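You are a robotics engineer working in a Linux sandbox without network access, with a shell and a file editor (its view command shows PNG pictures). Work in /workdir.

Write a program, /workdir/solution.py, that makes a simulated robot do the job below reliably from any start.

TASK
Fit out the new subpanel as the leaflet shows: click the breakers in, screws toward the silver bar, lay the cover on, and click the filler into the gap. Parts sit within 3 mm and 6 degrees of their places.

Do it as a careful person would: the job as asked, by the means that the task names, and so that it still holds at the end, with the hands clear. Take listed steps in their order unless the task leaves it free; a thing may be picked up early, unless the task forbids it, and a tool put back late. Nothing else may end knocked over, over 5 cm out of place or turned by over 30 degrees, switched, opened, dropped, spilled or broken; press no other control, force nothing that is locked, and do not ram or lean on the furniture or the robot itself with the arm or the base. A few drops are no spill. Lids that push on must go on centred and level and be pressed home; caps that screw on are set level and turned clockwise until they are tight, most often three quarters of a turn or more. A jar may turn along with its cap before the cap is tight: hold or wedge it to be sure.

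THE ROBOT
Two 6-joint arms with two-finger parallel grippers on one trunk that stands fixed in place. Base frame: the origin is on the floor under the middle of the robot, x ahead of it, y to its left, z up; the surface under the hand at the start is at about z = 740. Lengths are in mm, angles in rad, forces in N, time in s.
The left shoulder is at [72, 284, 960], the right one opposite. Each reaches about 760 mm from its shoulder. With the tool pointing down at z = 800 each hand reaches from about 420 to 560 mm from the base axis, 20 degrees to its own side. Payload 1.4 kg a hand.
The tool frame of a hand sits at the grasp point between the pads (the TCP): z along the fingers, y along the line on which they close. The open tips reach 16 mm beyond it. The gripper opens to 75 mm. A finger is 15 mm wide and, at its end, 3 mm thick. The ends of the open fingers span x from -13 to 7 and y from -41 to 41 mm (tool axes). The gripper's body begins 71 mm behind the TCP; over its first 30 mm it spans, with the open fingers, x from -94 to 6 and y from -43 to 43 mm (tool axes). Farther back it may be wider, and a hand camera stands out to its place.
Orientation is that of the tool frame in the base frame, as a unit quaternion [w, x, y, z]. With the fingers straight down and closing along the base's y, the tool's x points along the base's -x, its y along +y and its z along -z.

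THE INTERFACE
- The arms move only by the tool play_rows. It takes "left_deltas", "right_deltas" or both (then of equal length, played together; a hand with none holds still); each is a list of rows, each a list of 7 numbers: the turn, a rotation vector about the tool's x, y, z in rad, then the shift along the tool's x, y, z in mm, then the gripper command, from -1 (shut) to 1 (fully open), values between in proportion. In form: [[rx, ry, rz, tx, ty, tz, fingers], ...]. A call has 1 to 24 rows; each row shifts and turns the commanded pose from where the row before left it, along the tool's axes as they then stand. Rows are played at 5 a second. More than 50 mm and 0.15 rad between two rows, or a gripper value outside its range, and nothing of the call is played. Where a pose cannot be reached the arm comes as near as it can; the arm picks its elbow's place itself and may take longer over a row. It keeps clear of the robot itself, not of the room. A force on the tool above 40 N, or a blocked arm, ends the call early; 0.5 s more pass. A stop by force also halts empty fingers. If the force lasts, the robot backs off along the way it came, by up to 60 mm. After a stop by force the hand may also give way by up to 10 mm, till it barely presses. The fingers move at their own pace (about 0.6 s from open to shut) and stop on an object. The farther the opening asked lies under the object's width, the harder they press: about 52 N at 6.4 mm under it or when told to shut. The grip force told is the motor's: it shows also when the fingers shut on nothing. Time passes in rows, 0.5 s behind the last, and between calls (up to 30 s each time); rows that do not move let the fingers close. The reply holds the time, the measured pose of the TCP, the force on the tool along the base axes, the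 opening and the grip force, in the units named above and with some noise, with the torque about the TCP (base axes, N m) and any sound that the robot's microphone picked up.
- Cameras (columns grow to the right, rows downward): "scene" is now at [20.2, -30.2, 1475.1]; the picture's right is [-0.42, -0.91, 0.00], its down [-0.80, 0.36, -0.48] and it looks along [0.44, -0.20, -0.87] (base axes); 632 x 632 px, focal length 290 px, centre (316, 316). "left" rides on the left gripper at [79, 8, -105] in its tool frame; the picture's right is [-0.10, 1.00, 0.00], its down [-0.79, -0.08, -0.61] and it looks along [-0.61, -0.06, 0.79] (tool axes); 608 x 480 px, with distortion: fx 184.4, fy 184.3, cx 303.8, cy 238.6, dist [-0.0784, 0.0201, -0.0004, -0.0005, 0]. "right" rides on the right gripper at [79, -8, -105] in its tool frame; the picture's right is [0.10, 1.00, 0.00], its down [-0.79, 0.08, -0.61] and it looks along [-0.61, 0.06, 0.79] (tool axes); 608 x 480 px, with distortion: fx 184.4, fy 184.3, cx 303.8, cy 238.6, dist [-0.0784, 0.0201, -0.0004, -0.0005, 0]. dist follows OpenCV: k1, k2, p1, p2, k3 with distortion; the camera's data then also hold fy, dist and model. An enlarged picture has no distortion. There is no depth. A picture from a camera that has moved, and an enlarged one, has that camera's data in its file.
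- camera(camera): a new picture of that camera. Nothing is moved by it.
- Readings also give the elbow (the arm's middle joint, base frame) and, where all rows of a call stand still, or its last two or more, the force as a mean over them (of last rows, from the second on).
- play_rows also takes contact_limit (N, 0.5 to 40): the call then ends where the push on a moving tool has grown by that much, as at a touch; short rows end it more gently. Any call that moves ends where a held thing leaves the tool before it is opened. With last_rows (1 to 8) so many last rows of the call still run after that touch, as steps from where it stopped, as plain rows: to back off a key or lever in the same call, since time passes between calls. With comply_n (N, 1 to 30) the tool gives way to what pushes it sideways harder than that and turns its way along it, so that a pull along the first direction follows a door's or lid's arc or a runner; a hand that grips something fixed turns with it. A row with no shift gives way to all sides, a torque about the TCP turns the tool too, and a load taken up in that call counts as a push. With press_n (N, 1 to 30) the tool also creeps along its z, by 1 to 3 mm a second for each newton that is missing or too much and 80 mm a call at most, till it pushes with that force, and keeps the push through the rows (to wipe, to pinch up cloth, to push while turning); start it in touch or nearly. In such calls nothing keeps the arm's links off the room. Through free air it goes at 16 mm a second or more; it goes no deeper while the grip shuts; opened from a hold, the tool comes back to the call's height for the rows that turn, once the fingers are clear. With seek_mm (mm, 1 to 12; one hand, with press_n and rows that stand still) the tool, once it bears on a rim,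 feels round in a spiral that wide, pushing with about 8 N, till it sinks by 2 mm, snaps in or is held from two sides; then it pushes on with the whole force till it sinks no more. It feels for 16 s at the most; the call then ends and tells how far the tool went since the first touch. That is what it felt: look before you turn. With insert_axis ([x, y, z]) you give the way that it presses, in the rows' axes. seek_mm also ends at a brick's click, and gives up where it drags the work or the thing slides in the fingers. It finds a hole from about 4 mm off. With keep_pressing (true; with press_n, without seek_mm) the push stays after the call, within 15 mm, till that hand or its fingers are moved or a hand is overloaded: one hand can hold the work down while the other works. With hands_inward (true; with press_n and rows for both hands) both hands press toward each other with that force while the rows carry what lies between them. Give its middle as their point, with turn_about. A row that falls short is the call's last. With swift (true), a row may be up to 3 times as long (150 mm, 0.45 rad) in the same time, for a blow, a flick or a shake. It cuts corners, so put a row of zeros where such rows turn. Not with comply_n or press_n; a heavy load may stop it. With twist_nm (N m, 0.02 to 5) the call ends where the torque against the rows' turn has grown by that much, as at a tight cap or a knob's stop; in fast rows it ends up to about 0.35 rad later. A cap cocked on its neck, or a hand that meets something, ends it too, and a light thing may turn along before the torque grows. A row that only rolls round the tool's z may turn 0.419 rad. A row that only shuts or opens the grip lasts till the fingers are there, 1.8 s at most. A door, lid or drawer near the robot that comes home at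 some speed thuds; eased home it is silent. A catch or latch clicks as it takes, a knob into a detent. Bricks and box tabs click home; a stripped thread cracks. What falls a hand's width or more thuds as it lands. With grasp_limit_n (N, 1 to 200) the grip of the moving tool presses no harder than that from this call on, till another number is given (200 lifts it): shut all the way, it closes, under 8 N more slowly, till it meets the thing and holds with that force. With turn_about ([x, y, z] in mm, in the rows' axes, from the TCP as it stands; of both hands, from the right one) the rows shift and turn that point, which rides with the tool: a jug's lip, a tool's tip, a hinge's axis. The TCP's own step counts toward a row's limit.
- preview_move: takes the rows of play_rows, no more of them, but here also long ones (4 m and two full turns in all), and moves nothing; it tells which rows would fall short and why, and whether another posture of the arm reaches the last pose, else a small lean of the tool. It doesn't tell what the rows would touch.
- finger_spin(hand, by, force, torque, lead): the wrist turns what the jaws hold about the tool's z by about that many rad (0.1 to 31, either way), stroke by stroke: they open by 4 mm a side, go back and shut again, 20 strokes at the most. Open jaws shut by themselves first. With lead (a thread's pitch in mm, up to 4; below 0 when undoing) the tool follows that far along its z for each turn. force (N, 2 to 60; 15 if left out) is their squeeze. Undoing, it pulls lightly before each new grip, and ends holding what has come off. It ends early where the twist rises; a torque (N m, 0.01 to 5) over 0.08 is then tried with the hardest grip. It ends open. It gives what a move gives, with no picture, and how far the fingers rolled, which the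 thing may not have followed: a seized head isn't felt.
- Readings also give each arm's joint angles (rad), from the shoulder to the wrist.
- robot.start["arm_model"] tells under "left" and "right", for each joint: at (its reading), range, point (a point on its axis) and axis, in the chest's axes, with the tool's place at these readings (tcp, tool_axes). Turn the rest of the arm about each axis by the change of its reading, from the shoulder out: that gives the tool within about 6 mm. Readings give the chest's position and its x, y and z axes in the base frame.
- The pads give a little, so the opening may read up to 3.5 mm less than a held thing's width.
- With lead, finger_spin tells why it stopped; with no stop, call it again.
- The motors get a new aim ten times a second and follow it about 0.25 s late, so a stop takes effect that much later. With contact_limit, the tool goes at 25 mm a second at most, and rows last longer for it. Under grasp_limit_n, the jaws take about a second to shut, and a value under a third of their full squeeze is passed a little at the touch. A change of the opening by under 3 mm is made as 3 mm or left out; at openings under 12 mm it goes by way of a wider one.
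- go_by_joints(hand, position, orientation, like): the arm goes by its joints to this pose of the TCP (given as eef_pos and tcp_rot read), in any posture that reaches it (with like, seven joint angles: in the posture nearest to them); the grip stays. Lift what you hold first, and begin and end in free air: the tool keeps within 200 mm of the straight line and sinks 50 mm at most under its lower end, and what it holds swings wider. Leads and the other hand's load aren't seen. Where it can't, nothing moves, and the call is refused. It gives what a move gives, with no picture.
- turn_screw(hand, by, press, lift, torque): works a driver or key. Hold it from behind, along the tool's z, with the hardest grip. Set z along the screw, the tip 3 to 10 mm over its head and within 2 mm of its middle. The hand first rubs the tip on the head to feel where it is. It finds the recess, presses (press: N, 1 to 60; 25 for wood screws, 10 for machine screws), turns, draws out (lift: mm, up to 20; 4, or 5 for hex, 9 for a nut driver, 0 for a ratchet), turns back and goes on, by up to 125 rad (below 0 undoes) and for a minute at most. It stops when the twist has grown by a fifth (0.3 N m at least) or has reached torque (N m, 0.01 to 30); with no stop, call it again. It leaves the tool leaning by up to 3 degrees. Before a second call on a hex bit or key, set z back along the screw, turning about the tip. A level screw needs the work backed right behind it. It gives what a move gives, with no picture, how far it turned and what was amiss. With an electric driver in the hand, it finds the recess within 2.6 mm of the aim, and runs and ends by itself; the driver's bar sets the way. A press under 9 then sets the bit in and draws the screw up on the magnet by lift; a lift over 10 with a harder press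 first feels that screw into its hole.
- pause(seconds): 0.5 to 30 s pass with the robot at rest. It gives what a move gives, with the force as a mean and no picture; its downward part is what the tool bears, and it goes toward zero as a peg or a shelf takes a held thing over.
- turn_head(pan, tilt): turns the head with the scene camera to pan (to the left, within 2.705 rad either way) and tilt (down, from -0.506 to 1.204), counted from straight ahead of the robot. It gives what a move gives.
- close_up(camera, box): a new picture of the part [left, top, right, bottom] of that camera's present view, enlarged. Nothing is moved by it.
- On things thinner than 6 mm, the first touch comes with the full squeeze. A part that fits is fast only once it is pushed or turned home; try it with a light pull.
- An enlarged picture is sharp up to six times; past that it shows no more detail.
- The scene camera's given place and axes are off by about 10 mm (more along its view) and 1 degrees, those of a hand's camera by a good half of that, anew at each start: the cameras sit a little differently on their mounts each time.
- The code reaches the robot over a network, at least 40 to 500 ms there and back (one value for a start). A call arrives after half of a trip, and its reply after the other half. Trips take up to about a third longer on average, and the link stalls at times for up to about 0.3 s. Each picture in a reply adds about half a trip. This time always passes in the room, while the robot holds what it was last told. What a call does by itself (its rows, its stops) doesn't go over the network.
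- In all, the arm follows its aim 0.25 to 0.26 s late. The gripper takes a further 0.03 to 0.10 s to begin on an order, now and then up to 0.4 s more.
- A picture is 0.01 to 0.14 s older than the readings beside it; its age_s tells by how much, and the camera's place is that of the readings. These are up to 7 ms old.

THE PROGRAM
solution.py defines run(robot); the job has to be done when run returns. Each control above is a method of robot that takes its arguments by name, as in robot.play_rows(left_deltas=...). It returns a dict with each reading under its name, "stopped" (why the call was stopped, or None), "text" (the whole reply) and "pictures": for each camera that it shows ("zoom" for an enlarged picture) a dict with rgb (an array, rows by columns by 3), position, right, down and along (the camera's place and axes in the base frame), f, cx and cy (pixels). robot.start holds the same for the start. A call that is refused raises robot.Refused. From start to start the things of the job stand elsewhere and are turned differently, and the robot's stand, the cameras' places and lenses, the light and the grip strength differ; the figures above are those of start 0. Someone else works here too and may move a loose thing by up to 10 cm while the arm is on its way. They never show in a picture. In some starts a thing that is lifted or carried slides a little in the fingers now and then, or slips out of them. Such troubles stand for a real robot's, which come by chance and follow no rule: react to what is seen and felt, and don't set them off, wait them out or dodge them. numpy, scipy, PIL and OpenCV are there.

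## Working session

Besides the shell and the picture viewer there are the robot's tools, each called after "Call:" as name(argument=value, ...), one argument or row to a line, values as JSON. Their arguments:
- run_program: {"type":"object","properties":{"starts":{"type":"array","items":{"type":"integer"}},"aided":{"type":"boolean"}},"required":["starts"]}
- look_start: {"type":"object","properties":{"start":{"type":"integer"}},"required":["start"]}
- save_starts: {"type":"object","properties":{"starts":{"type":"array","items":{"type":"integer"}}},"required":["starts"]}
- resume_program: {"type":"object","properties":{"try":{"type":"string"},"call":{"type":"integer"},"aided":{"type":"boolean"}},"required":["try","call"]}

Start 0 reads:
time: 0.0
left_eef_pos: [268.1, -52.5, 965.0]
left_tcp_rot: [0.0, 0.001, 1.0, -0.002]
left_force: [-0.4, -0.8, 0.0]
left_wrist_torque: [-0.01, 0.02, 0.05]
left_finger_gap: 74.9
left_gripper_force: 0.1
left_joint angles: [0.949, 0.668, 0.0, 0.993, 1.478, 1.567, 0.948]
left_elbow: [167.1, 151.1, 1167.0]
right_eef_pos: [187.4, -626.7, 964.9]
right_tcp_rot: [0.0, 0.001, 1.0, -0.003]
right_force: [0.1, -1.2, 0.0]
right_wrist_torque: [0.0, 0.02, -0.03]
right_finger_gap: 74.9
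right_gripper_force: 0.1
right_joint angles: [-1.086, 0.372, 0.0, 1.442, 1.323, 1.574, -1.084]
right_elbow: [114.2, -403.1, 1206.2]
chest position: [0.1, 0.1, 960.1]
chest axes: [[1.0, 0.0, 0.0], [0.0, 1.0, 0.0], [0.0, 0.0, 1.0]]
head pan, tilt: [-0.428, 1.065]
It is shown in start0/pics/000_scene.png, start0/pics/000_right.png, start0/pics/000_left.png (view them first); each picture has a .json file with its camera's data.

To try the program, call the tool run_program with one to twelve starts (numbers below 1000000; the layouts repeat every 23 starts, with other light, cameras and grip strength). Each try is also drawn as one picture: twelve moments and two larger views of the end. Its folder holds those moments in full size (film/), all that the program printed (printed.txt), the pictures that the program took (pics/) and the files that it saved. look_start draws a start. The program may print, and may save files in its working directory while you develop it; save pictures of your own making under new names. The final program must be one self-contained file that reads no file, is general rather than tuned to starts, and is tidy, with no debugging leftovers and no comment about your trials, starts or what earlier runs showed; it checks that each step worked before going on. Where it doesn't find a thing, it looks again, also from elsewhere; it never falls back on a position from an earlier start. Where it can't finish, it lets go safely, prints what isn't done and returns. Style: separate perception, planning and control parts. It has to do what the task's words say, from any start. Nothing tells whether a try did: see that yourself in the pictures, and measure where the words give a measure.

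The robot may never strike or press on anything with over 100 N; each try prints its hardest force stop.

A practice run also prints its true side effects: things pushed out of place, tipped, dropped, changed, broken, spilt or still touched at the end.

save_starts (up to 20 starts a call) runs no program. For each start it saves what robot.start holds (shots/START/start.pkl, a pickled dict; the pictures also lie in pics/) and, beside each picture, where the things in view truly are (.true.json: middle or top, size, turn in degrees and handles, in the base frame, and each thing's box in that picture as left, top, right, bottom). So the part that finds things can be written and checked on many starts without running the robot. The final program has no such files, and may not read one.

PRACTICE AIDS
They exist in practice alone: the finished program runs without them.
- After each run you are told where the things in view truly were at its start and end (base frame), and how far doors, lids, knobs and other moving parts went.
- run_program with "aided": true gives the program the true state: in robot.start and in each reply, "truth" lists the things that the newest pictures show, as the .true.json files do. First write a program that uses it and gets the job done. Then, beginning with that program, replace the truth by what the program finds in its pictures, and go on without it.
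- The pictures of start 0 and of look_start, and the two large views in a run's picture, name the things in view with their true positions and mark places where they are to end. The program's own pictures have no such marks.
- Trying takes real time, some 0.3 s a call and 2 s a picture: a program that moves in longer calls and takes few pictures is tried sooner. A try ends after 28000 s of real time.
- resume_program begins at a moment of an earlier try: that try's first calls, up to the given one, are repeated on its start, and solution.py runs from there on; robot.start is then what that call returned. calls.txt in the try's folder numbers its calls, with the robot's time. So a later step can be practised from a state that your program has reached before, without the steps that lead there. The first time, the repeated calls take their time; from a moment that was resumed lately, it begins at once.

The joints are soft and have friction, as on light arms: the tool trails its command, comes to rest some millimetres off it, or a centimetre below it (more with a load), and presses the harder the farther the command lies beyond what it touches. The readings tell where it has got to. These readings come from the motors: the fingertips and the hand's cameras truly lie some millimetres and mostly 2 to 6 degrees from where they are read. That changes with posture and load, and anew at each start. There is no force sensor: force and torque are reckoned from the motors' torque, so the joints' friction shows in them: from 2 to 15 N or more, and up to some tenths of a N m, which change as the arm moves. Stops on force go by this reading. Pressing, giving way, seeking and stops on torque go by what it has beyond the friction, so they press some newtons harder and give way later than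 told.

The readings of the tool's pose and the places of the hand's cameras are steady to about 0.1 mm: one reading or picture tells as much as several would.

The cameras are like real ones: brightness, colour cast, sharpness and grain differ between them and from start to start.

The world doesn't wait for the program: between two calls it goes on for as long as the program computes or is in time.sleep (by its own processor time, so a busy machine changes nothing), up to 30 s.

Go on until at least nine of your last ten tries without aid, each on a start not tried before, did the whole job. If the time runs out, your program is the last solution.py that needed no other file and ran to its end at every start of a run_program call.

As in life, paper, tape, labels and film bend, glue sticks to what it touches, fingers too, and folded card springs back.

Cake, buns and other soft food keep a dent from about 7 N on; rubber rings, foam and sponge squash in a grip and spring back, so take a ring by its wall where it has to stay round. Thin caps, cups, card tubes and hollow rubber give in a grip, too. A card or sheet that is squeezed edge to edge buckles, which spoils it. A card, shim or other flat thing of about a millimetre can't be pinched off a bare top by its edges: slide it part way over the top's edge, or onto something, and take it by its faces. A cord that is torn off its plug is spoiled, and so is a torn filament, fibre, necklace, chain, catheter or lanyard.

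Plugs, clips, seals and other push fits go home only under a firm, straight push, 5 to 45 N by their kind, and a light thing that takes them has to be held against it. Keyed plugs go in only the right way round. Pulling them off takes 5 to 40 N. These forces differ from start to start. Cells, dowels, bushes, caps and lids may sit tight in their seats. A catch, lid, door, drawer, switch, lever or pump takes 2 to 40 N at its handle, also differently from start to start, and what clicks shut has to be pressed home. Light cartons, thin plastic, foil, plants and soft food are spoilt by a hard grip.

```bash
cd /workdir; ls -laR . | head -50; cat start0/pics/*.json; nproc; free -g; python3 -c "import numpy, scipy, cv2, PIL; print(numpy.__version__, scipy.__version__, cv2.__version__, PIL.__version__)"; python3 --version
```

```text
.:
total 16
drwxr-xr-x  4 agent agent 4096 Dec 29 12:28 .
drwxr-xr-x 22 root  root  4096 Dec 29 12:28 ..
drwxr-xr-x  2 agent agent 4096 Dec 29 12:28 pics
drwxr-xr-x  3 agent agent 4096 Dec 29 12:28 start0

./pics:
total 8
drwxr-xr-x 2 agent agent 4096 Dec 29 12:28 .
drwxr-xr-x 4 agent agent 4096 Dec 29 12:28 ..

./start0:
total 12
drwxr-xr-x 3 agent agent 4096 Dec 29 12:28 .
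drwxr-xr-x 4 agent agent 4096 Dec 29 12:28 ..
drwxr-xr-x 2 agent agent 4096 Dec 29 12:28 pics

./start0/pics:
total 1356
drwxr-xr-x 2 agent agent   4096 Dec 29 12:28 .
drwxr-xr-x 3 agent agent   4096 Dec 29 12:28 ..
-rw-r--r-- 1 agent agent    278 Jan  1  1970 000_left.json
-rw-r--r-- 1 agent agent 311547 Jan  1  1970 000_left.png
-rw-r--r-- 1 agent agent    278 Jan  1  1970 000_right.json
-rw-r--r-- 1 agent agent 416215 Jan  1  1970 000_right.png
-rw-r--r-- 1 agent agent    196 Jan  1  1970 000_scene.json
-rw-r--r-- 1 agent agent 634671 Jan  1  1970 000_scene.png
{"position": [188.5, -44.7, 1070.2], "right": [0.0995, 0.9951, -0.0048], "down": [0.7879, -0.0759, 0.6111], "along": [0.6077, -0.0646, -0.7915], "f": 184.4, "cx": 303.8, "cy": 238.6, "fy": 184.3, "dist": [-0.0784, 0.0201, -0.0004, -0.0005, 0], "model": "radial", "age_s": 0.031}{"position": [108.3, -633.9, 1071.4], "right": [-0.0954, 0.9955, -0.0058], "down": [0.7883, 0.0791, 0.6102], "along": [0.6078, 0.0537, -0.7923], "f": 184.4, "cx": 303.8, "cy": 238.6, "fy": 184.3, "dist": [-0.0784, 0.0201, -0.0004, -0.0005, 0], "model": "radial", "age_s": 0.049}{"position": [20.2, -30.2, 1475.1], "right": [-0.4153, -0.9097, 0.0], "down": [-0.7959, 0.3634, -0.4843], "along": [0.4406, -0.2012, -0.8749], "f": 290.1, "cx": 316.0, "cy": 316.0, "age_s": 0.039}2
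               total        used        free      shared  buff/cache   available
Mem:               3           0           3           0           0           3
Swap:              0           0           0
2.3.5 1.16.1 4.12.0 12.3.0
Python 3.13.15
```

View /workdir/start0/pics/000_scene.png

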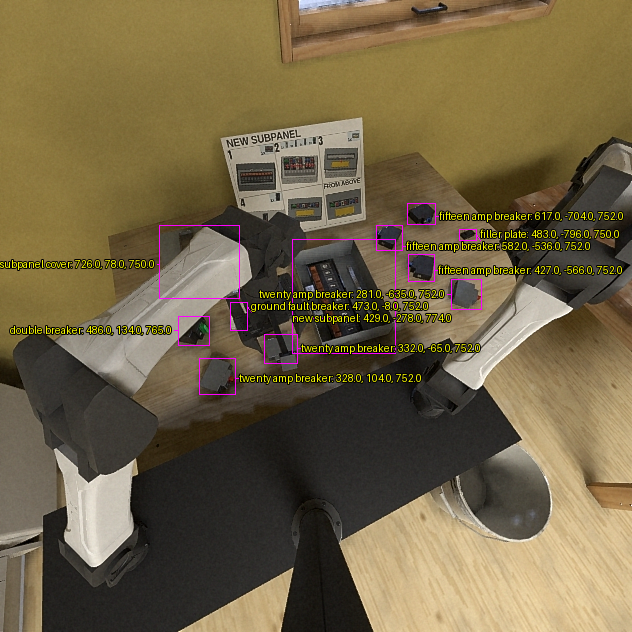

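View /workdir/start0/pics/000_right.png

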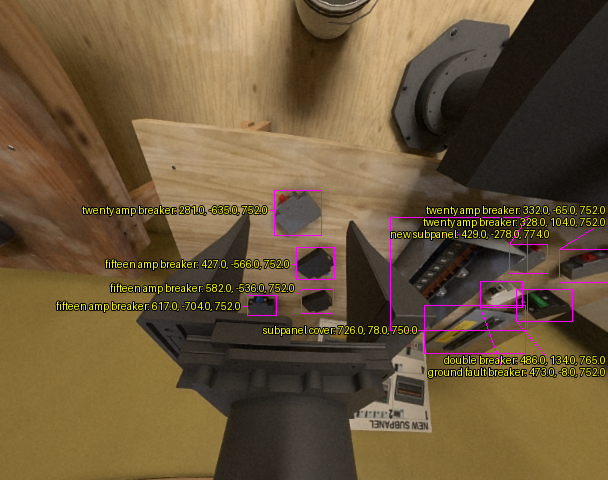

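View /workdir/start0/pics/000_left.png

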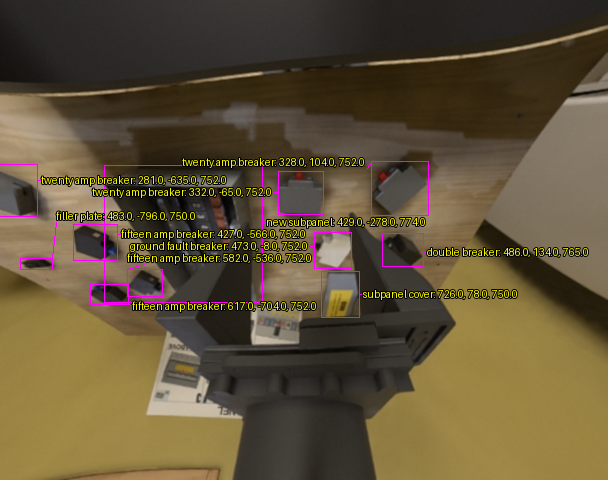

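Call:
save_starts(
  starts=[0,1,2,3,4,5,6,7,8,9,10,11],
)

```text
shots/0: start.pkl, pics/000_scene.true.json, pics/000_right.true.json, pics/000_left.true.json
shots/1: start.pkl, pics/000_scene.true.json, pics/000_right.true.json, pics/000_left.true.json
shots/2: start.pkl, pics/000_scene.true.json, pics/000_right.true.json, pics/000_left.true.json
shots/3: start.pkl, pics/000_scene.true.json, pics/000_right.true.json, pics/000_left.true.json
shots/4: start.pkl, pics/000_scene.true.json, pics/000_right.true.json, pics/000_left.true.json
shots/5: start.pkl, pics/000_scene.true.json, pics/000_right.true.json, pics/000_left.true.json
shots/6: start.pkl, pics/000_scene.true.json, pics/000_right.true.json, pics/000_left.true.json
shots/7: start.pkl, pics/000_scene.true.json, pics/000_right.true.json, pics/000_left.true.json
shots/8: start.pkl, pics/000_scene.true.json, pics/000_right.true.json, pics/000_left.true.json
shots/9: start.pkl, pics/000_scene.true.json, pics/000_right.true.json, pics/000_left.true.json
shots/10: start.pkl, pics/000_scene.true.json, pics/000_right.true.json, pics/000_left.true.json
shots/11: start.pkl, pics/000_scene.true.json, pics/000_right.true.json, pics/000_left.true.json
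```

Call:
look_start(
  start=1,
)

```text
time: 0.0
left_eef_pos: [296.3, 412.2, 963.8]
left_tcp_rot: [0.0, -0.002, 1.0, 0.005]
left_force: [0.1, -0.3, -0.3]
left_wrist_torque: [0.01, 0.01, 0.01]
left_finger_gap: 75.0
left_gripper_force: 0.0
left_joint angles: [-0.375, 0.112, 0.0, 1.772, 1.255, 1.58, -0.372]
left_elbow: [106.0, 318.2, 1222.1]
right_eef_pos: [274.3, -190.4, 1030.1]
right_tcp_rot: [0.0, -0.001, 1.0, 0.002]
right_force: [0.6, -0.1, -0.6]
right_wrist_torque: [-0.01, 0.02, -0.03]
right_finger_gap: 75.0
right_gripper_force: 0.1
right_joint angles: [0.4, 0.047, 0.0, 1.578, 1.515, 1.567, 0.398]
right_elbow: [90.0, -286.9, 1224.1]
chest position: [-0.1, -0.1, 960.1]
chest axes: [[1.0, 0.0, 0.0], [0.0, 1.0, 0.0], [0.0, 0.0, 1.0]]
head pan, tilt: [-0.099, 0.984]
pictures: runs/002_start1/pics/000_scene.png, runs/002_start1/pics/000_right.png, runs/002_start1/pics/000_left.png
```

```bash
cd /workdir; cat shots/0/pics/000_scene.true.json; echo; python3 -c "
import pickle
d=pickle.load(open('shots/0/start.pkl','rb'))
for k,v in d.items():
    if k=='pictures':
        for kk,vv in v.items(): print(kk,{a:(b if a!='rgb' else b.shape) for a,b in vv.items()})
    else: print(k,':',v)
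"; ls shots/0/pics
```

```text
{"time_s": 0.0, "things": [{"name": "new subpanel", "centre": [429.0, -278.0, 774.0], "size": [304.0, 200.0, 69.0], "yaw": -6.0, "tilt": 0, "foot_top_z": [740.0, 809.0], "box": [292, 239, 395, 353]}, {"name": "subpanel cover", "centre": [726.0, 78.0, 750.0], "size": [314.0, 210.0, 21.0], "yaw": -5.0, "tilt": 0, "foot_top_z": [740.0, 761.0], "box": [159, 225, 239, 298]}, {"name": "double breaker", "centre": [486.0, 134.0, 765.0], "size": [50.0, 76.0, 75.0], "yaw": -97.0, "tilt": 90, "foot_top_z": [740.0, 790.0], "box": [178, 316, 209, 345]}, {"name": "twenty amp breaker", "centre": [328.0, 104.0, 752.0], "size": [25.0, 76.0, 75.0], "yaw": -103.0, "tilt": 90, "foot_top_z": [740.0, 765.0], "box": [199, 358, 235, 394]}, {"name": "fifteen amp breaker", "centre": [582.0, -536.0, 752.0], "size": [25.0, 76.0, 75.0], "yaw": 64.0, "tilt": 90, "foot_top_z": [740.0, 765.0], "box": [376, 225, 402, 250]}, {"name": "ground fault breaker", "centre": [473.0, -8.0, 752.0], "size": [25.0, 76.0, 75.0], "yaw": -87.0, "tilt": 90, "foot_top_z": [740.0, 765.0], "box": [230, 302, 247, 330]}, {"name": "twenty amp breaker", "centre": [332.0, -65.0, 752.0], "size": [25.0, 76.0, 75.0], "yaw": -158.0, "tilt": 90, "foot_top_z": [740.0, 765.0], "box": [264, 334, 297, 363]}, {"name": "fifteen amp breaker", "centre": [617.0, -704.0, 752.0], "size": [25.0, 76.0, 75.0], "yaw": -145.0, "tilt": 90, "foot_top_z": [740.0, 765.0], "box": [407, 203, 435, 224]}, {"name": "fifteen amp breaker", "centre": [427.0, -566.0, 752.0], "size": [25.0, 76.0, 75.0], "yaw": 78.0, "tilt": 90, "foot_top_z": [740.0, 765.0], "box": [408, 254, 434, 281]}, {"name": "twenty amp breaker", "centre": [281.0, -635.0, 752.0], "size": [25.0, 76.0, 75.0], "yaw": -108.0, "tilt": 90, "foot_top_z": [740.0, 765.0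], "box": [451, 279, 481, 309]}, {"name": "filler plate", "centre": [483.0, -796.0, 750.0], "size": [25.0, 50.0, 20.0], "yaw": -177.0, "tilt": 0, "foot_top_z": [740.0, 760.0], "box": [459, 229, 476, 240]}]}
stopped : None
text : time: 0.0
left_eef_pos: [268.1, -52.5, 965.0]
left_tcp_rot: [0.0, 0.001, 1.0, -0.002]
left_force: [-0.4, -0.8, 0.0]
left_wrist_torque: [-0.01, 0.02, 0.05]
left_finger_gap: 74.9
left_gripper_force: 0.1
left_joint angles: [0.949, 0.668, 0.0, 0.993, 1.478, 1.567, 0.948]
left_elbow: [167.1, 151.1, 1167.0]
right_eef_pos: [187.4, -626.7, 964.9]
right_tcp_rot: [0.0, 0.001, 1.0, -0.003]
right_force: [0.1, -1.2, 0.0]
right_wrist_torque: [0.0, 0.02, -0.03]
right_finger_gap: 74.9
right_gripper_force: 0.1
right_joint angles: [-1.086, 0.372, 0.0, 1.442, 1.323, 1.574, -1.084]
right_elbow: [114.2, -403.1, 1206.2]
chest position: [0.1, 0.1, 960.1]
chest axes: [[1.0, 0.0, 0.0], [0.0, 1.0, 0.0], [0.0, 0.0, 1.0]]
head pan, tilt: [-0.428, 1.065]
time : 0.0
left_eef_pos : [268.1, -52.5, 965.0]
left_tcp_rot : [0.0, 0.001, 1.0, -0.002]
left_force : [-0.4, -0.8, 0.0]
left_wrist_torque : [-0.01, 0.02, 0.05]
left_finger_gap : 74.9
left_gripper_force : 0.1
left_joint angles : [0.949, 0.668, 0.0, 0.993, 1.478, 1.567, 0.948]
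left_elbow : [167.1, 151.1, 1167.0]
right_eef_pos : [187.4, -626.7, 964.9]
right_tcp_rot : [0.0, 0.001, 1.0, -0.003]
right_force : [0.1, -1.2, 0.0]
right_wrist_torque : [0.0, 0.02, -0.03]
right_finger_gap : 74.9
right_gripper_force : 0.1
right_joint angles : [-1.086, 0.372, 0.0, 1.442, 1.323, 1.574, -1.084]
right_elbow : [114.2, -403.1, 1206.2]
chest position : [0.1, 0.1, 960.1]
chest axes : [[1.0, 0.0, 0.0], [0.0, 1.0, 0.0], [0.0, 0.0, 1.0]]
head pan, tilt : [-0.428, 1.065]
scene {'position': array([  20.2,  -30.2, 1475.1]), 'right': array([-0.4153, -0.9097,  0.    ]), 'down': array([-0.7959,  0.3634, -0.4843]), 'along': array([ 0.4406, -0.2012, -0.8749]), 'f': 290.1, 'cx': 316.0, 'cy': 316.0, 'age_s': 0.039, 'rgb': (632, 632, 3)}
right {'position': array([ 108.3, -633.9, 1071.4]), 'right': array([-0.0954,  0.9955, -0.0058]), 'down': array([0.7883, 0.0791, 0.6102]), 'along': array([ 0.6078,  0.0537, -0.7923]), 'f': 184.4, 'cx': 303.8, 'cy': 238.6, 'fy': 184.3, 'dist': array([-0.0784,  0.0201, -0.0004, -0.0005,  0.    ]), 'model': 'radial', 'age_s': 0.049, 'rgb': (480, 608, 3)}
left {'position': array([ 188.5,  -44.7, 1070.2]), 'right': array([ 0.0995,  0.9951, -0.0048]), 'down': array([ 0.7879, -0.0759,  0.6111]), 'along': array([ 0.6077, -0.0646, -0.7915]), 'f': 184.4, 'cx': 303.8, 'cy': 238.6, 'fy': 184.3, 'dist': array([-0.0784,  0.0201, -0.0004, -0.0005,  0.    ]), 'model': 'radial', 'age_s': 0.031, 'rgb': (480, 608, 3)}
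arm_model : {'left': {'at': [0.94876, 0.66759, 0.0, 0.99222, 1.47864, 1.56765, 0.94702], 'range': [[-2.58309, 3.01942], [-1.53589, 2.05949], [0.0, 0.0], [0.03491, 3.05433], [-1.53589, 1.53589], [0.03491, 3.10669], [-2.05949, 2.05949]], 'point': [[60.0, 300.0, -40.9], [71.6, 283.7, 0.0], [71.6, 283.7, 0.0], [166.9, 150.9, 207.3], [312.2, -51.8, 245.3], [335.3, -84.0, 171.4], [312.3, -52.1, 136.0]], 'axis': [[0.0, 0.0, -1.0], [0.8127, 0.5827, 0.0], [0.0, 0.0, 0.0], [0.8127, 0.5827, 0.0], [0.8127, 0.5827, 0.0], [0.5827, -0.8127, 0.0031], [0.0007, 0.0044, 1.0]], 'slides': [False, False, False, False, False, False, False], 'tcp': [268.2, -52.6, 5.0], 'tool_axes': [[-1.0, 0.0017, 0.0007], [0.0017, 1.0, -0.0044], [-0.0007, -0.0044, -1.0]]}, 'right': {'at': [-1.08629, 0.37193, 0.0, 1.44234, 1.32261, 1.57411, -1.08385], 'range': [[-2.58309, 3.01942], [-1.53589, 2.05949], [0.0, 0.0], [0.03491, 3.05433], [-1.53589, 1.53589], [0.03491, 3.10669], [-2.05949, 2.05949]], 'point': [[60.0, -300.0, -40.9], [69.3, -317.7, 0.0], [69.3, -317.7, 0.0], [114.0, -402.6, 245.9], [231.5, -625.8, 245.1], [250.0, -661.1, 171.3], [231.6, -626.3, 135.8]], 'axis': [[0.0, 0.0, 1.0], [0.8849, 0.4658, 0.0], [0.0, 0.0, 0.0], [0.8849, 0.4658, 0.0], [0.8849, 0.4658, 0.0], [-0.4658, 0.8849, -0.0046], [-0.0008, -0.0056, -1.0]], 'slides': [False, False, False, False, False, False, False], 'tcp': [187.5, -626.9, 4.8], 'tool_axes': [[-1.0, 0.0024, 0.0008], [0.0024, 1.0, -0.0056], [-0.0008, -0.0056, -1.0]]}}
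000_left.json
000_left.png
000_left.true.json
000_right.json
000_right.png
000_right.true.json
000_scene.json
000_scene.png
000_scene.true.json
```

View /workdir/runs/002_start1/pics/000_scene.png

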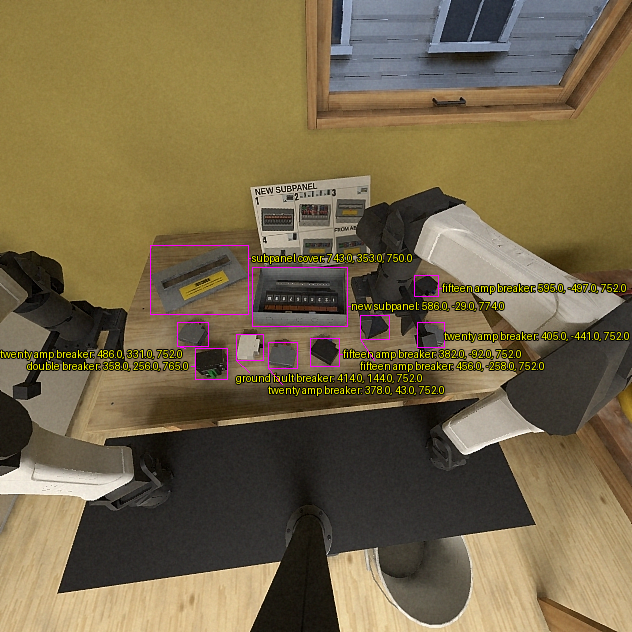

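```bash
cd /workdir; mkdir -p tmp; python3 -c "
import json,pickle
import numpy as np
from PIL import Image
ims=[]
for s in range(12):
    d=pickle.load(open(f'shots/{s}/start.pkl','rb'))
    seen={}
    for c in ['scene','left','right']:
        t=json.load(open(f'shots/{s}/pics/000_{c}.true.json'))
        for th in t['things']:
            seen[(th['name'],tuple(th['centre']))]=th
    print('start',s,d['left_eef_pos'],d['right_eef_pos'],d['head pan, tilt'])
    for k,th in sorted(seen.items()):
        print('   ',th['name'],th['centre'],th['size'],th['yaw'],th['tilt'],{a:b for a,b in th.items() if a not in ('name','centre','size','yaw','tilt','box','foot_top_z')})
    ims.append(d['pictures']['scene']['rgb'])
Image.fromarray(np.vstack([np.hstack(ims[0:3]),np.hstack(ims[3:6])])).save('tmp/a.png')
Image.fromarray(np.vstack([np.hstack(ims[6:9]),np.hstack(ims[9:12])])).save('tmp/b.png')
"
```

```text
start 0 [268.1, -52.5, 965.0] [187.4, -626.7, 964.9] [-0.428, 1.065]
    double breaker [486.0, 134.0, 765.0] [50.0, 76.0, 75.0] -97.0 90 {}
    fifteen amp breaker [427.0, -566.0, 752.0] [25.0, 76.0, 75.0] 78.0 90 {}
    fifteen amp breaker [582.0, -536.0, 752.0] [25.0, 76.0, 75.0] 64.0 90 {}
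    fifteen amp breaker [617.0, -704.0, 752.0] [25.0, 76.0, 75.0] -145.0 90 {}
    filler plate [483.0, -796.0, 750.0] [25.0, 50.0, 20.0] -177.0 0 {}
    ground fault breaker [473.0, -8.0, 752.0] [25.0, 76.0, 75.0] -87.0 90 {}
    new subpanel [429.0, -278.0, 774.0] [304.0, 200.0, 69.0] -6.0 0 {}
    subpanel cover [726.0, 78.0, 750.0] [314.0, 210.0, 21.0] -5.0 0 {}
    twenty amp breaker [281.0, -635.0, 752.0] [25.0, 76.0, 75.0] -108.0 90 {}
    twenty amp breaker [328.0, 104.0, 752.0] [25.0, 76.0, 75.0] -103.0 90 {}
    twenty amp breaker [332.0, -65.0, 752.0] [25.0, 76.0, 75.0] -158.0 90 {}
start 1 [296.3, 412.2, 963.8] [274.3, -190.4, 1030.1] [-0.099, 0.984]
    double breaker [358.0, 256.0, 765.0] [50.0, 76.0, 75.0] -146.0 90 {}
    fifteen amp breaker [382.0, -92.0, 752.0] [25.0, 76.0, 75.0] -11.0 90 {}
    fifteen amp breaker [456.0, -258.0, 752.0] [25.0, 76.0, 75.0] 47.0 90 {}
    fifteen amp breaker [595.0, -497.0, 752.0] [25.0, 76.0, 75.0] -126.0 90 {}
    filler plate [557.0, -359.0, 750.0] [25.0, 50.0, 20.0] 75.0 0 {}
    ground fault breaker [414.0, 144.0, 752.0] [25.0, 76.0, 75.0] -69.0 90 {}
    new subpanel [586.0, -29.0, 774.0] [304.0, 200.0, 69.0] 82.0 0 {}
    subpanel cover [743.0, 353.0, 750.0] [314.0, 210.0, 21.0] -62.0 0 {}
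    twenty amp breaker [378.0, 43.0, 752.0] [25.0, 76.0, 75.0] 12.0 90 {}
    twenty amp breaker [405.0, -441.0, 752.0] [25.0, 76.0, 75.0] 7.0 90 {}
    twenty amp breaker [486.0, 331.0, 752.0] [25.0, 76.0, 75.0] 6.0 90 {}
start 2 [273.8, 5.7, 964.7] [272.1, -286.2, 964.6] [-0.246, 1.098]
    double breaker [447.0, 268.0, 765.0] [50.0, 76.0, 75.0] -82.0 90 {}
    fifteen amp breaker [304.0, -455.0, 752.0] [25.0, 76.0, 75.0] 151.0 90 {}
    fifteen amp breaker [550.0, -378.0, 752.0] [25.0, 76.0, 75.0] -137.0 90 {}
    fifteen amp breaker [587.0, -576.0, 752.0] [25.0, 76.0, 75.0] 104.0 90 {}
    filler plate [410.0, -597.0, 750.0] [25.0, 50.0, 20.0] -142.0 0 {}
    ground fault breaker [339.0, -3.0, 752.0] [25.0, 76.0, 75.0] 79.0 90 {}
    new subpanel [395.0, -198.0, 774.0] [304.0, 200.0, 69.0] -173.0 0 {}
    subpanel cover [684.0, 155.0, 750.0] [314.0, 210.0, 21.0] 110.0 0 {}
    twenty amp breaker [284.0, 142.0, 752.0] [25.0, 76.0, 75.0] -113.0 90 {}
    twenty amp breaker [423.0, 143.0, 752.0] [25.0, 76.0, 75.0] -67.0 90 {}
    twenty amp breaker [449.0, -430.0, 752.0] [25.0, 76.0, 75.0] 177.0 90 {}
start 3 [290.8, 413.4, 960.8] [320.4, -231.1, 996.0] [-0.098, 1.077]
    double breaker [403.0, 407.0, 765.0] [50.0, 76.0, 75.0] -145.0 90 {}
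    fifteen amp breaker [389.0, -416.0, 752.0] [25.0, 76.0, 75.0] 133.0 90 {}
    fifteen amp breaker [479.0, -284.0, 752.0] [25.0, 76.0, 75.0] -146.0 90 {}
    fifteen amp breaker [535.0, -531.0, 752.0] [25.0, 76.0, 75.0] 35.0 90 {}
    filler plate [433.0, -569.0, 750.0] [25.0, 50.0, 20.0] -52.0 0 {}
    ground fault breaker [316.0, 184.0, 752.0] [25.0, 76.0, 75.0] 0.0 90 {}
    new subpanel [591.0, -60.0, 774.0] [304.0, 200.0, 69.0] -94.0 0 {}
    subpanel cover [789.0, 340.0, 750.0] [314.0, 210.0, 21.0] 135.0 0 {}
    twenty amp breaker [470.0, 300.0, 752.0] [25.0, 76.0, 75.0] -44.0 90 {}
    twenty amp breaker [534.0, 179.0, 752.0] [25.0, 76.0, 75.0] -164.0 90 {}
    twenty amp breaker [611.0, -347.0, 752.0] [25.0, 76.0, 75.0] 118.0 90 {}
start 4 [302.7, 384.2, 959.5] [296.0, -261.4, 1009.2] [-0.141, 0.951]
    double breaker [397.0, 377.0, 765.0] [50.0, 76.0, 75.0] -70.0 90 {}
    fifteen amp breaker [342.0, -543.0, 752.0] [25.0, 76.0, 75.0] -13.0 90 {}
    fifteen amp breaker [382.0, -368.0, 752.0] [25.0, 76.0, 75.0] 34.0 90 {}
    fifteen amp breaker [587.0, -591.0, 752.0] [25.0, 76.0, 75.0] -82.0 90 {}
    filler plate [626.0, -475.0, 750.0] [25.0, 50.0, 20.0] 73.0 0 {}
    ground fault breaker [426.0, 248.0, 778.0] [25.0, 76.0, 75.0] -103.0 0 {}
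    new subpanel [553.0, -74.0, 774.0] [304.0, 200.0, 69.0] -93.0 0 {}
    subpanel cover [735.0, 283.0, 750.0] [314.0, 210.0, 21.0] -174.0 0 {}
    twenty amp breaker [292.0, -137.0, 752.0] [25.0, 76.0, 75.0] -115.0 90 {}
    twenty amp breaker [334.0, 98.0, 752.0] [25.0, 76.0, 75.0] 165.0 90 {}
    twenty amp breaker [348.0, -6.0, 752.0] [25.0, 76.0, 75.0] 159.0 90 {}
start 5 [315.4, 347.4, 962.6] [158.8, -538.1, 1021.2] [-0.29, 0.972]
    double breaker [496.0, 255.0, 765.0] [50.0, 76.0, 75.0] 34.0 90 {}
    fifteen amp breaker [394.0, -695.0, 752.0] [25.0, 76.0, 75.0] -113.0 90 {}
    fifteen amp breaker [493.0, -554.0, 752.0] [25.0, 76.0, 75.0] 151.0 90 {}
    fifteen amp breaker [540.0, -665.0, 752.0] [25.0, 76.0, 75.0] -44.0 90 {}
    filler plate [723.0, -606.0, 750.0] [25.0, 50.0, 20.0] -125.0 0 {}
    ground fault breaker [521.0, 178.0, 752.0] [25.0, 76.0, 75.0] -147.0 90 {}
    new subpanel [455.0, -227.0, 774.0] [304.0, 200.0, 69.0] -10.0 0 {}
    subpanel cover [776.0, 146.0, 750.0] [314.0, 210.0, 21.0] -95.0 0 {}
    twenty amp breaker [379.0, 60.0, 752.0] [25.0, 76.0, 75.0] 11.0 90 {}
    twenty amp breaker [488.0, -446.0, 752.0] [25.0, 76.0, 75.0] 110.0 90 {}
    twenty amp breaker [514.0, -3.0, 752.0] [25.0, 76.0, 75.0] -106.0 90 {}
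start 6 [321.4, 94.2, 963.5] [241.3, -488.0, 989.3] [-0.122, 1.049]
    double breaker [423.0, 402.0, 765.0] [50.0, 76.0, 75.0] -14.0 90 {}
    fifteen amp breaker [331.0, -514.0, 752.0] [25.0, 76.0, 75.0] 53.0 90 {}
    fifteen amp breaker [353.0, -98.0, 752.0] [25.0, 76.0, 75.0] 36.0 90 {}
    fifteen amp breaker [640.0, -264.0, 752.0] [25.0, 76.0, 75.0] -76.0 90 {}
    filler plate [629.0, -439.0, 750.0] [25.0, 50.0, 20.0] -76.0 0 {}
    ground fault breaker [386.0, 9.0, 752.0] [25.0, 76.0, 75.0] -140.0 90 {}
    new subpanel [578.0, -34.0, 774.0] [304.0, 200.0, 69.0] -88.0 0 {}
    subpanel cover [782.0, 345.0, 750.0] [314.0, 210.0, 21.0] 74.0 0 {}
    twenty amp breaker [354.0, 190.0, 752.0] [25.0, 76.0, 75.0] 37.0 90 {}
    twenty amp breaker [501.0, -249.0, 752.0] [25.0, 76.0, 75.0] -74.0 90 {}
    twenty amp breaker [551.0, 308.0, 752.0] [25.0, 76.0, 75.0] 69.0 90 {}
start 7 [298.5, 399.8, 998.8] [207.8, -514.0, 965.6] [-0.143, 0.981]
    double breaker [466.0, 394.0, 765.0] [50.0, 76.0, 75.0] -154.0 90 {}
    fifteen amp breaker [373.0, -556.0, 752.0] [25.0, 76.0, 75.0] 24.0 90 {}
    fifteen amp breaker [439.0, -421.0, 752.0] [25.0, 76.0, 75.0] 29.0 90 {}
    fifteen amp breaker [681.0, -438.0, 752.0] [25.0, 76.0, 75.0] 18.0 90 {}
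    filler plate [543.0, -316.0, 750.0] [25.0, 50.0, 20.0] 89.0 0 {}
    ground fault breaker [471.0, 147.0, 752.0] [25.0, 76.0, 75.0] 8.0 90 {}
    new subpanel [543.0, -116.0, 774.0] [304.0, 200.0, 69.0] 86.0 0 {}
    subpanel cover [681.0, 338.0, 750.0] [314.0, 210.0, 21.0] 84.0 0 {}
    twenty amp breaker [303.0, -316.0, 752.0] [25.0, 76.0, 75.0] 93.0 90 {}
    twenty amp breaker [341.0, -12.0, 752.0] [25.0, 76.0, 75.0] 64.0 90 {}
    twenty amp breaker [341.0, 253.0, 752.0] [25.0, 76.0, 75.0] 168.0 90 {}
start 8 [314.6, 347.5, 959.5] [286.6, -369.0, 993.6] [-0.332, 1.056]
    double breaker [504.0, 211.0, 765.0] [50.0, 76.0, 75.0] 52.0 90 {}
    fifteen amp breaker [297.0, -602.0, 752.0] [25.0, 76.0, 75.0] 172.0 90 {}
    fifteen amp breaker [449.0, -513.0, 752.0] [25.0, 76.0, 75.0] -41.0 90 {}
    fifteen amp breaker [482.0, -383.0, 752.0] [25.0, 76.0, 75.0] 178.0 90 {}
    filler plate [553.0, -729.0, 750.0] [25.0, 50.0, 20.0] -21.0 0 {}
    ground fault breaker [470.0, 60.0, 752.0] [25.0, 76.0, 75.0] -21.0 90 {}
    new subpanel [370.0, -201.0, 774.0] [304.0, 200.0, 69.0] 5.0 0 {}
    subpanel cover [737.0, 116.0, 750.0] [314.0, 210.0, 21.0] 117.0 0 {}
    twenty amp breaker [367.0, -375.0, 752.0] [25.0, 76.0, 75.0] 125.0 90 {}
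    twenty amp breaker [461.0, -16.0, 752.0] [25.0, 76.0, 75.0] -45.0 90 {}
    twenty amp breaker [602.0, -258.0, 752.0] [25.0, 76.0, 75.0] -110.0 90 {}
start 9 [266.2, 457.5, 962.0] [314.5, -112.9, 963.7] [0.112, 0.991]
    double breaker [430.0, 240.0, 765.0] [50.0, 76.0, 75.0] -128.0 90 {}
    fifteen amp breaker [408.0, 20.0, 752.0] [25.0, 76.0, 75.0] -87.0 90 {}
    fifteen amp breaker [476.0, -290.0, 752.0] [25.0, 76.0, 75.0] -148.0 90 {}
    fifteen amp breaker [538.0, -533.0, 752.0] [25.0, 76.0, 75.0] -131.0 90 {}
    filler plate [346.0, -350.0, 750.0] [25.0, 50.0, 20.0] 127.0 0 {}
    ground fault breaker [672.0, 162.0, 752.0] [25.0, 76.0, 75.0] -51.0 90 {}
    new subpanel [595.0, -61.0, 774.0] [304.0, 200.0, 69.0] -84.0 0 {}
    subpanel cover [778.0, 352.0, 750.0] [314.0, 210.0, 21.0] -7.0 0 {}
    twenty amp breaker [346.0, 418.0, 752.0] [25.0, 76.0, 75.0] -142.0 90 {}
    twenty amp breaker [488.0, 391.0, 752.0] [25.0, 76.0, 75.0] -15.0 90 {}
    twenty amp breaker [644.0, -318.0, 752.0] [25.0, 76.0, 75.0] 11.0 90 {}
start 10 [273.9, -1.6, 964.5] [291.0, -368.4, 1017.5] [-0.246, 1.075]
    double breaker [463.0, 292.0, 765.0] [50.0, 76.0, 75.0] -141.0 90 {}
    fifteen amp breaker [319.0, -440.0, 752.0] [25.0, 76.0, 75.0] 132.0 90 {}
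    fifteen amp breaker [427.0, -651.0, 752.0] [25.0, 76.0, 75.0] -33.0 90 {}
    fifteen amp breaker [566.0, -585.0, 752.0] [25.0, 76.0, 75.0] 175.0 90 {}
    filler plate [562.0, -414.0, 750.0] [25.0, 50.0, 20.0] 39.0 0 {}
    ground fault breaker [507.0, 29.0, 752.0] [25.0, 76.0, 75.0] 157.0 90 {}
    new subpanel [422.0, -249.0, 774.0] [304.0, 200.0, 69.0] -7.0 0 {}
    subpanel cover [725.0, 192.0, 750.0] [314.0, 210.0, 21.0] 83.0 0 {}
    twenty amp breaker [287.0, 135.0, 752.0] [25.0, 76.0, 75.0] 68.0 90 {}
    twenty amp breaker [289.0, -64.0, 752.0] [25.0, 76.0, 75.0] -92.0 90 {}
    twenty amp breaker [456.0, -462.0, 752.0] [25.0, 76.0, 75.0] -132.0 90 {}
start 11 [315.6, 347.6, 983.1] [158.5, -543.9, 965.0] [-0.166, 0.956]
    double breaker [407.0, 291.0, 765.0] [50.0, 76.0, 75.0] 123.0 90 {}
    fifteen amp breaker [348.0, -469.0, 752.0] [25.0, 76.0, 75.0] 131.0 90 {}
    fifteen amp breaker [457.0, -522.0, 752.0] [25.0, 76.0, 75.0] 111.0 90 {}
    fifteen amp breaker [668.0, -593.0, 752.0] [25.0, 76.0, 75.0] 111.0 90 {}
    filler plate [554.0, -683.0, 750.0] [25.0, 50.0, 20.0] -59.0 0 {}
    ground fault breaker [412.0, 56.0, 752.0] [25.0, 76.0, 75.0] -80.0 90 {}
    new subpanel [492.0, -245.0, 774.0] [304.0, 200.0, 69.0] 170.0 0 {}
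    subpanel cover [743.0, 167.0, 750.0] [314.0, 210.0, 21.0] 23.0 0 {}
    twenty amp breaker [292.0, 46.0, 752.0] [25.0, 76.0, 75.0] -135.0 90 {}
    twenty amp breaker [427.0, -65.0, 752.0] [25.0, 76.0, 75.0] -137.0 90 {}
    twenty amp breaker [581.0, -451.0, 752.0] [25.0, 76.0, 75.0] -9.0 90 {}
```

View /workdir/tmp/a.png

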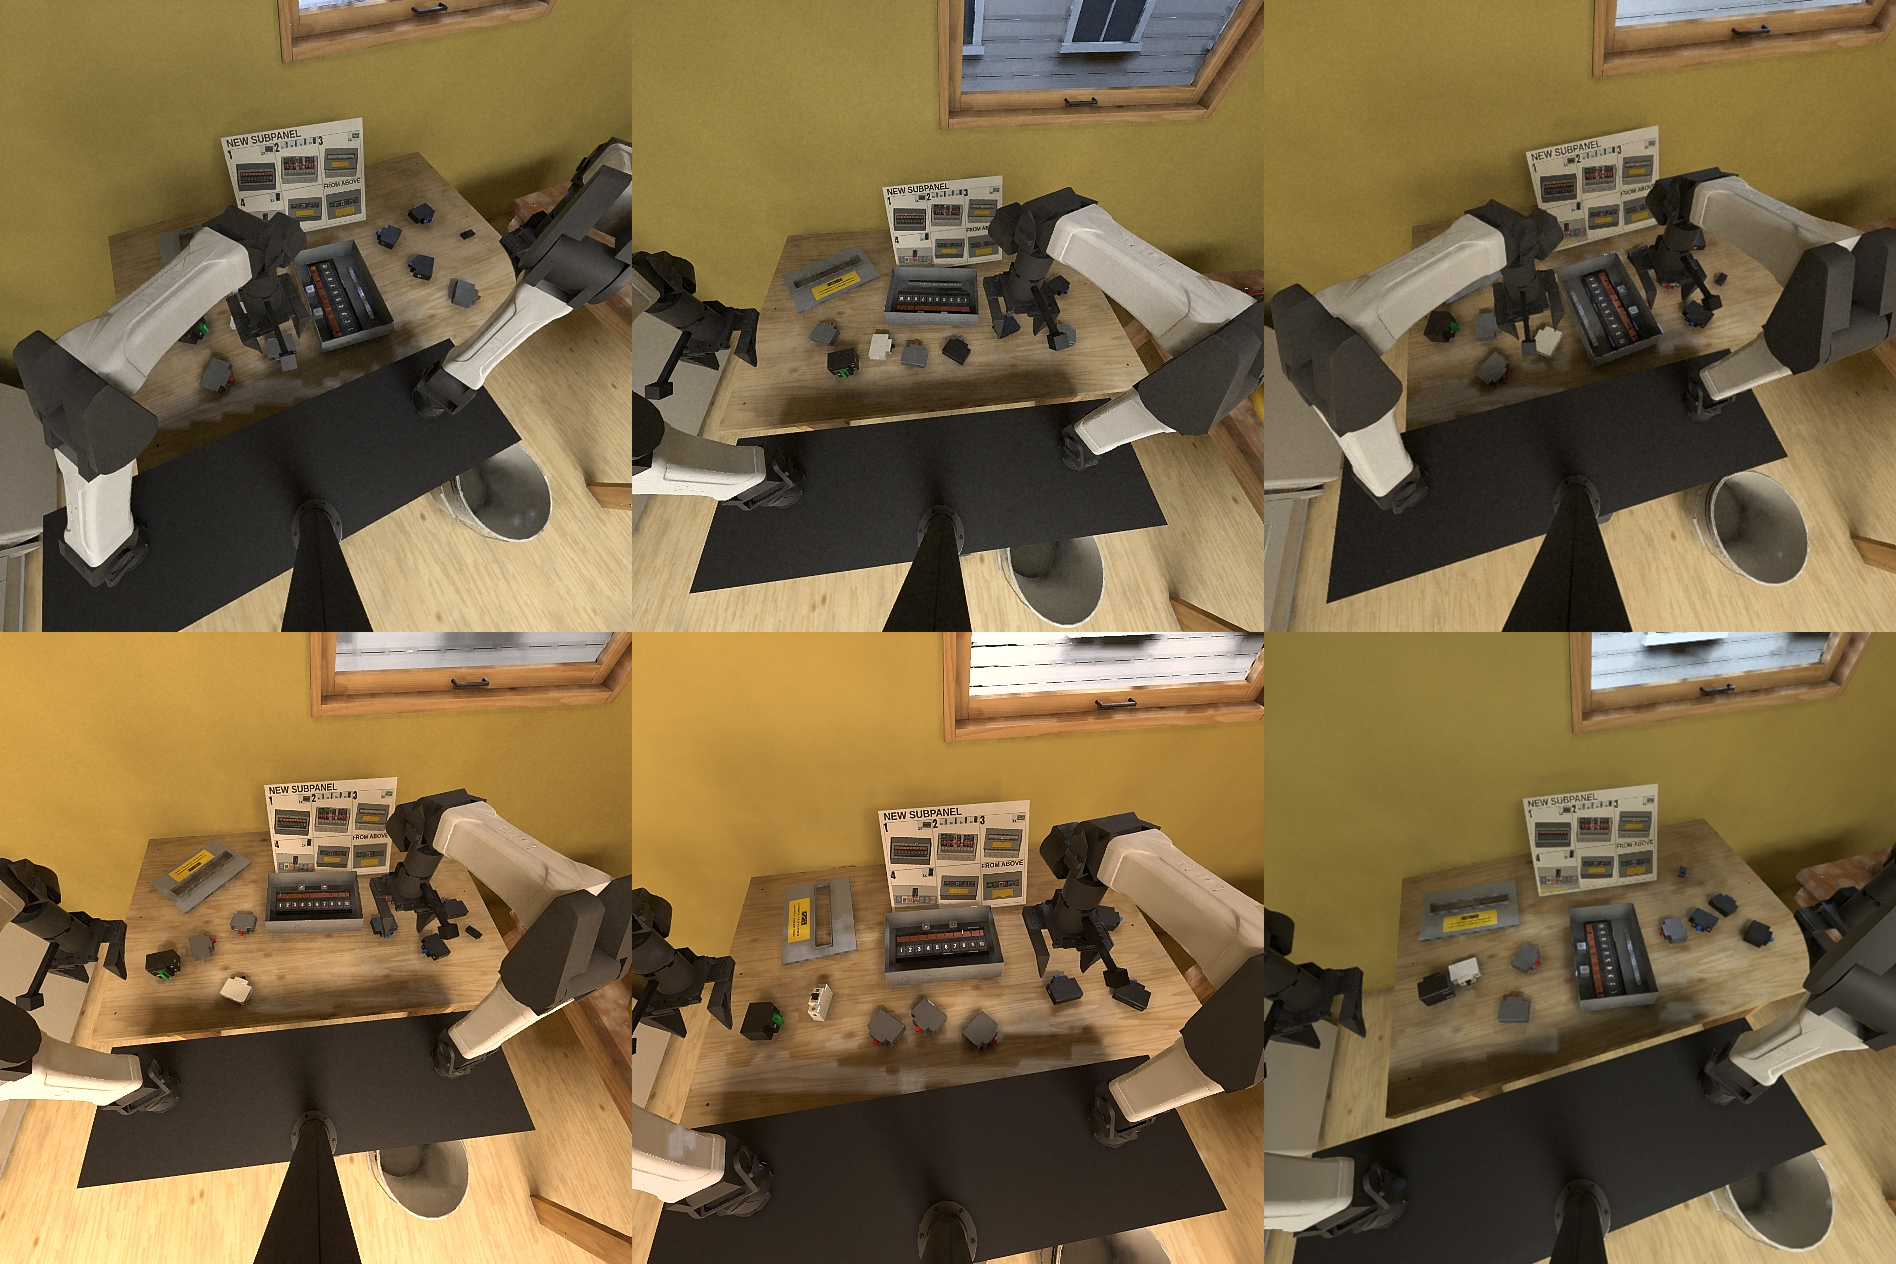

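View /workdir/tmp/b.png

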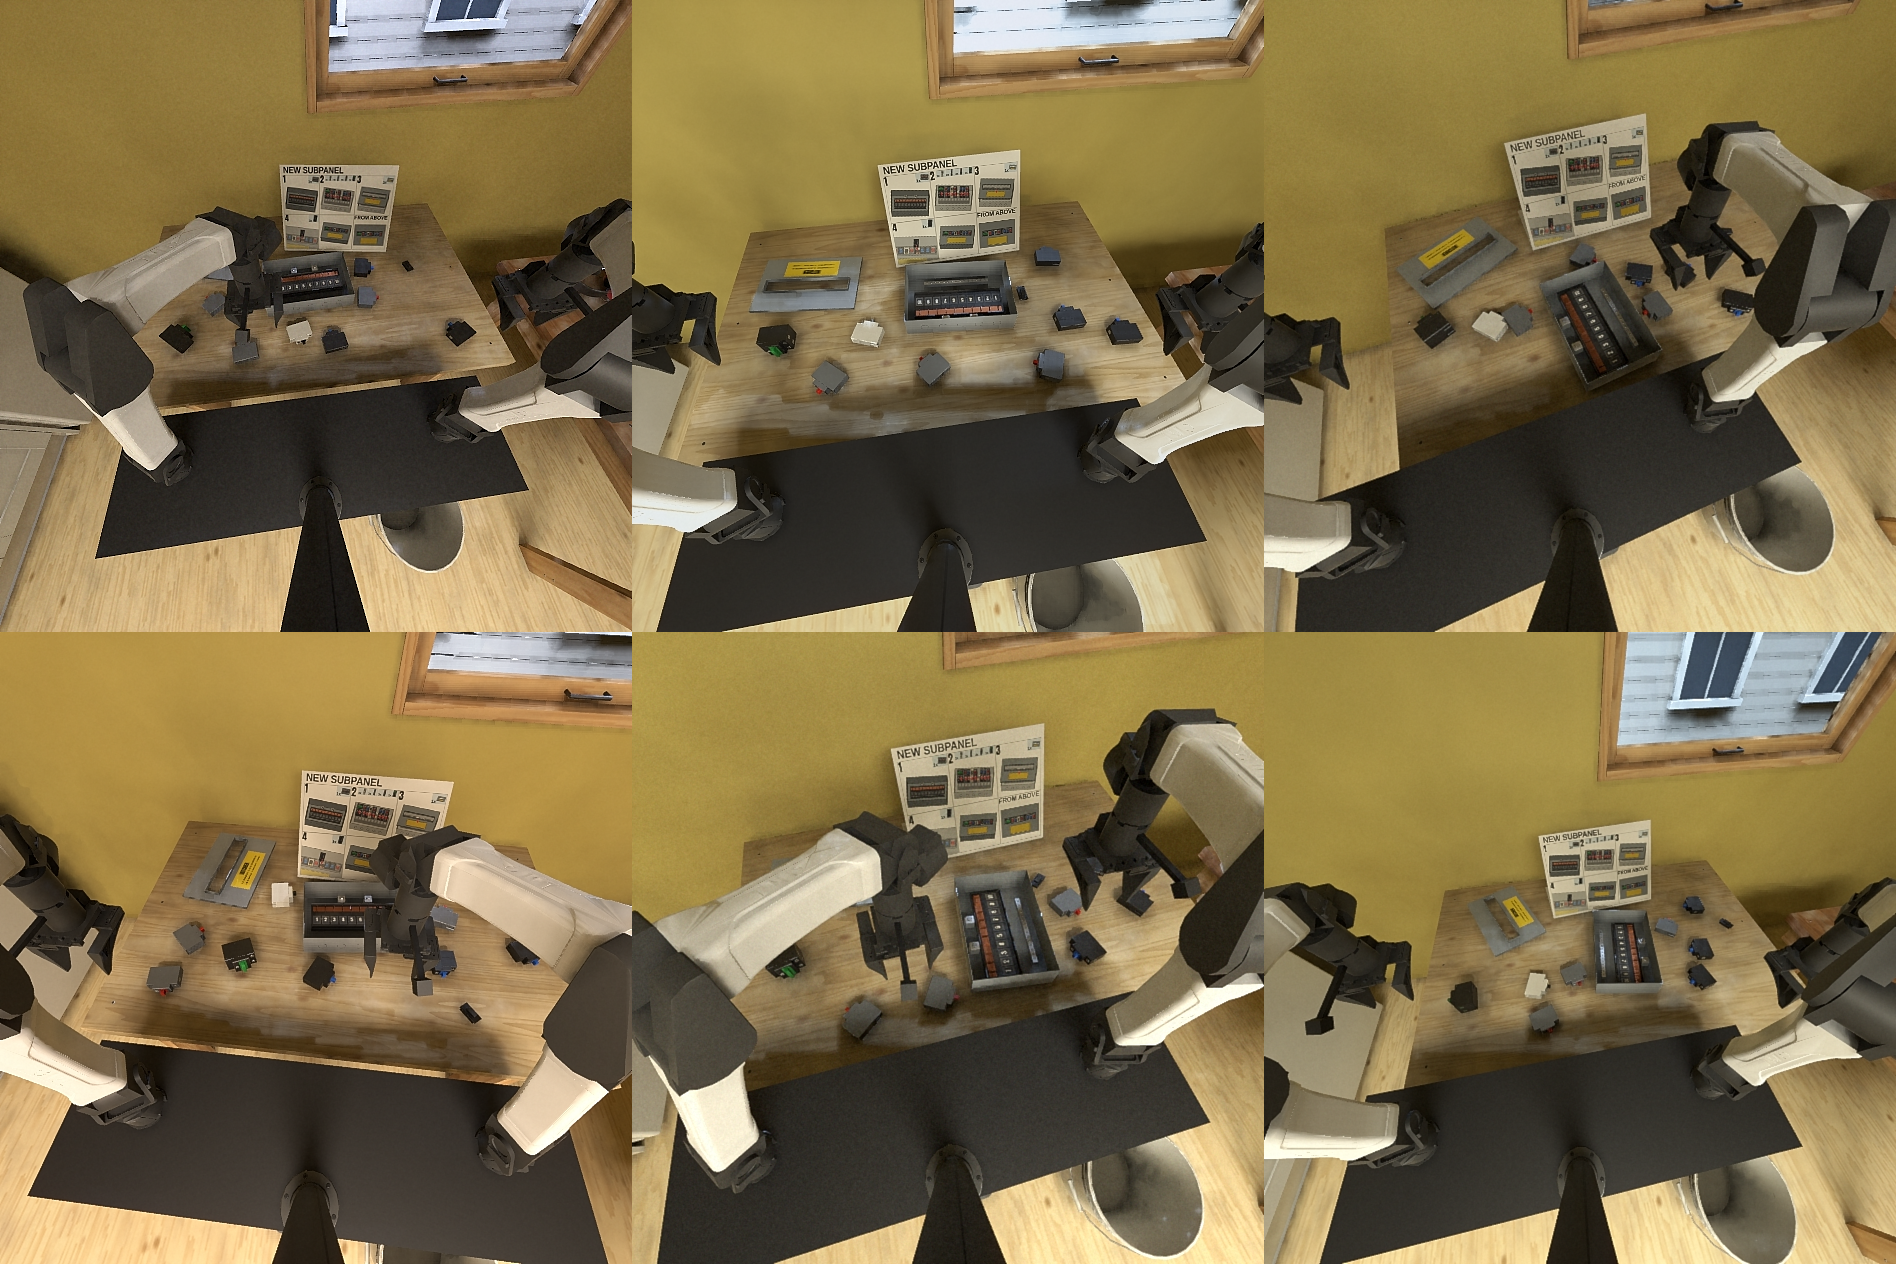

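```bash
cd /workdir; cat > solution.py <<'EOF'
import numpy as np, pickle, time, os
def proj(p, P):
    d=np.array(P,float)-p['position']
    return p['cx']+p['f']*d@p['right']/(d@p['along']), p['cy']+p['f']*d@p['down']/(d@p['along'])
def run(robot):
    print(os.getcwd(), os.listdir('.'))
    s=robot.start
    print(s['truth'])
    p=s['pictures']['scene']
    r=robot.close_up(camera='scene', box=[240,130,400,290])
    print(r['text'])
    print({k:(v if k!='rgb' else v.shape) for k,v in r['pictures']['zoom'].items()})
    print(r.keys())
    r=robot.close_up(camera='scene', box=[260,160,340,240])
    r=robot.close_up(camera='scene', box=[320,190,400,270])
    r=robot.close_up(camera='scene', box=[265,245,395,345])
    r=robot.close_up(camera='scene', box=[110,240,250,360])
    r=robot.close_up(camera='scene', box=[380,230,520,350])
    r=robot.close_up(camera='scene', box=[170,300,330,410])
EOF
```

```text
(no output)
```

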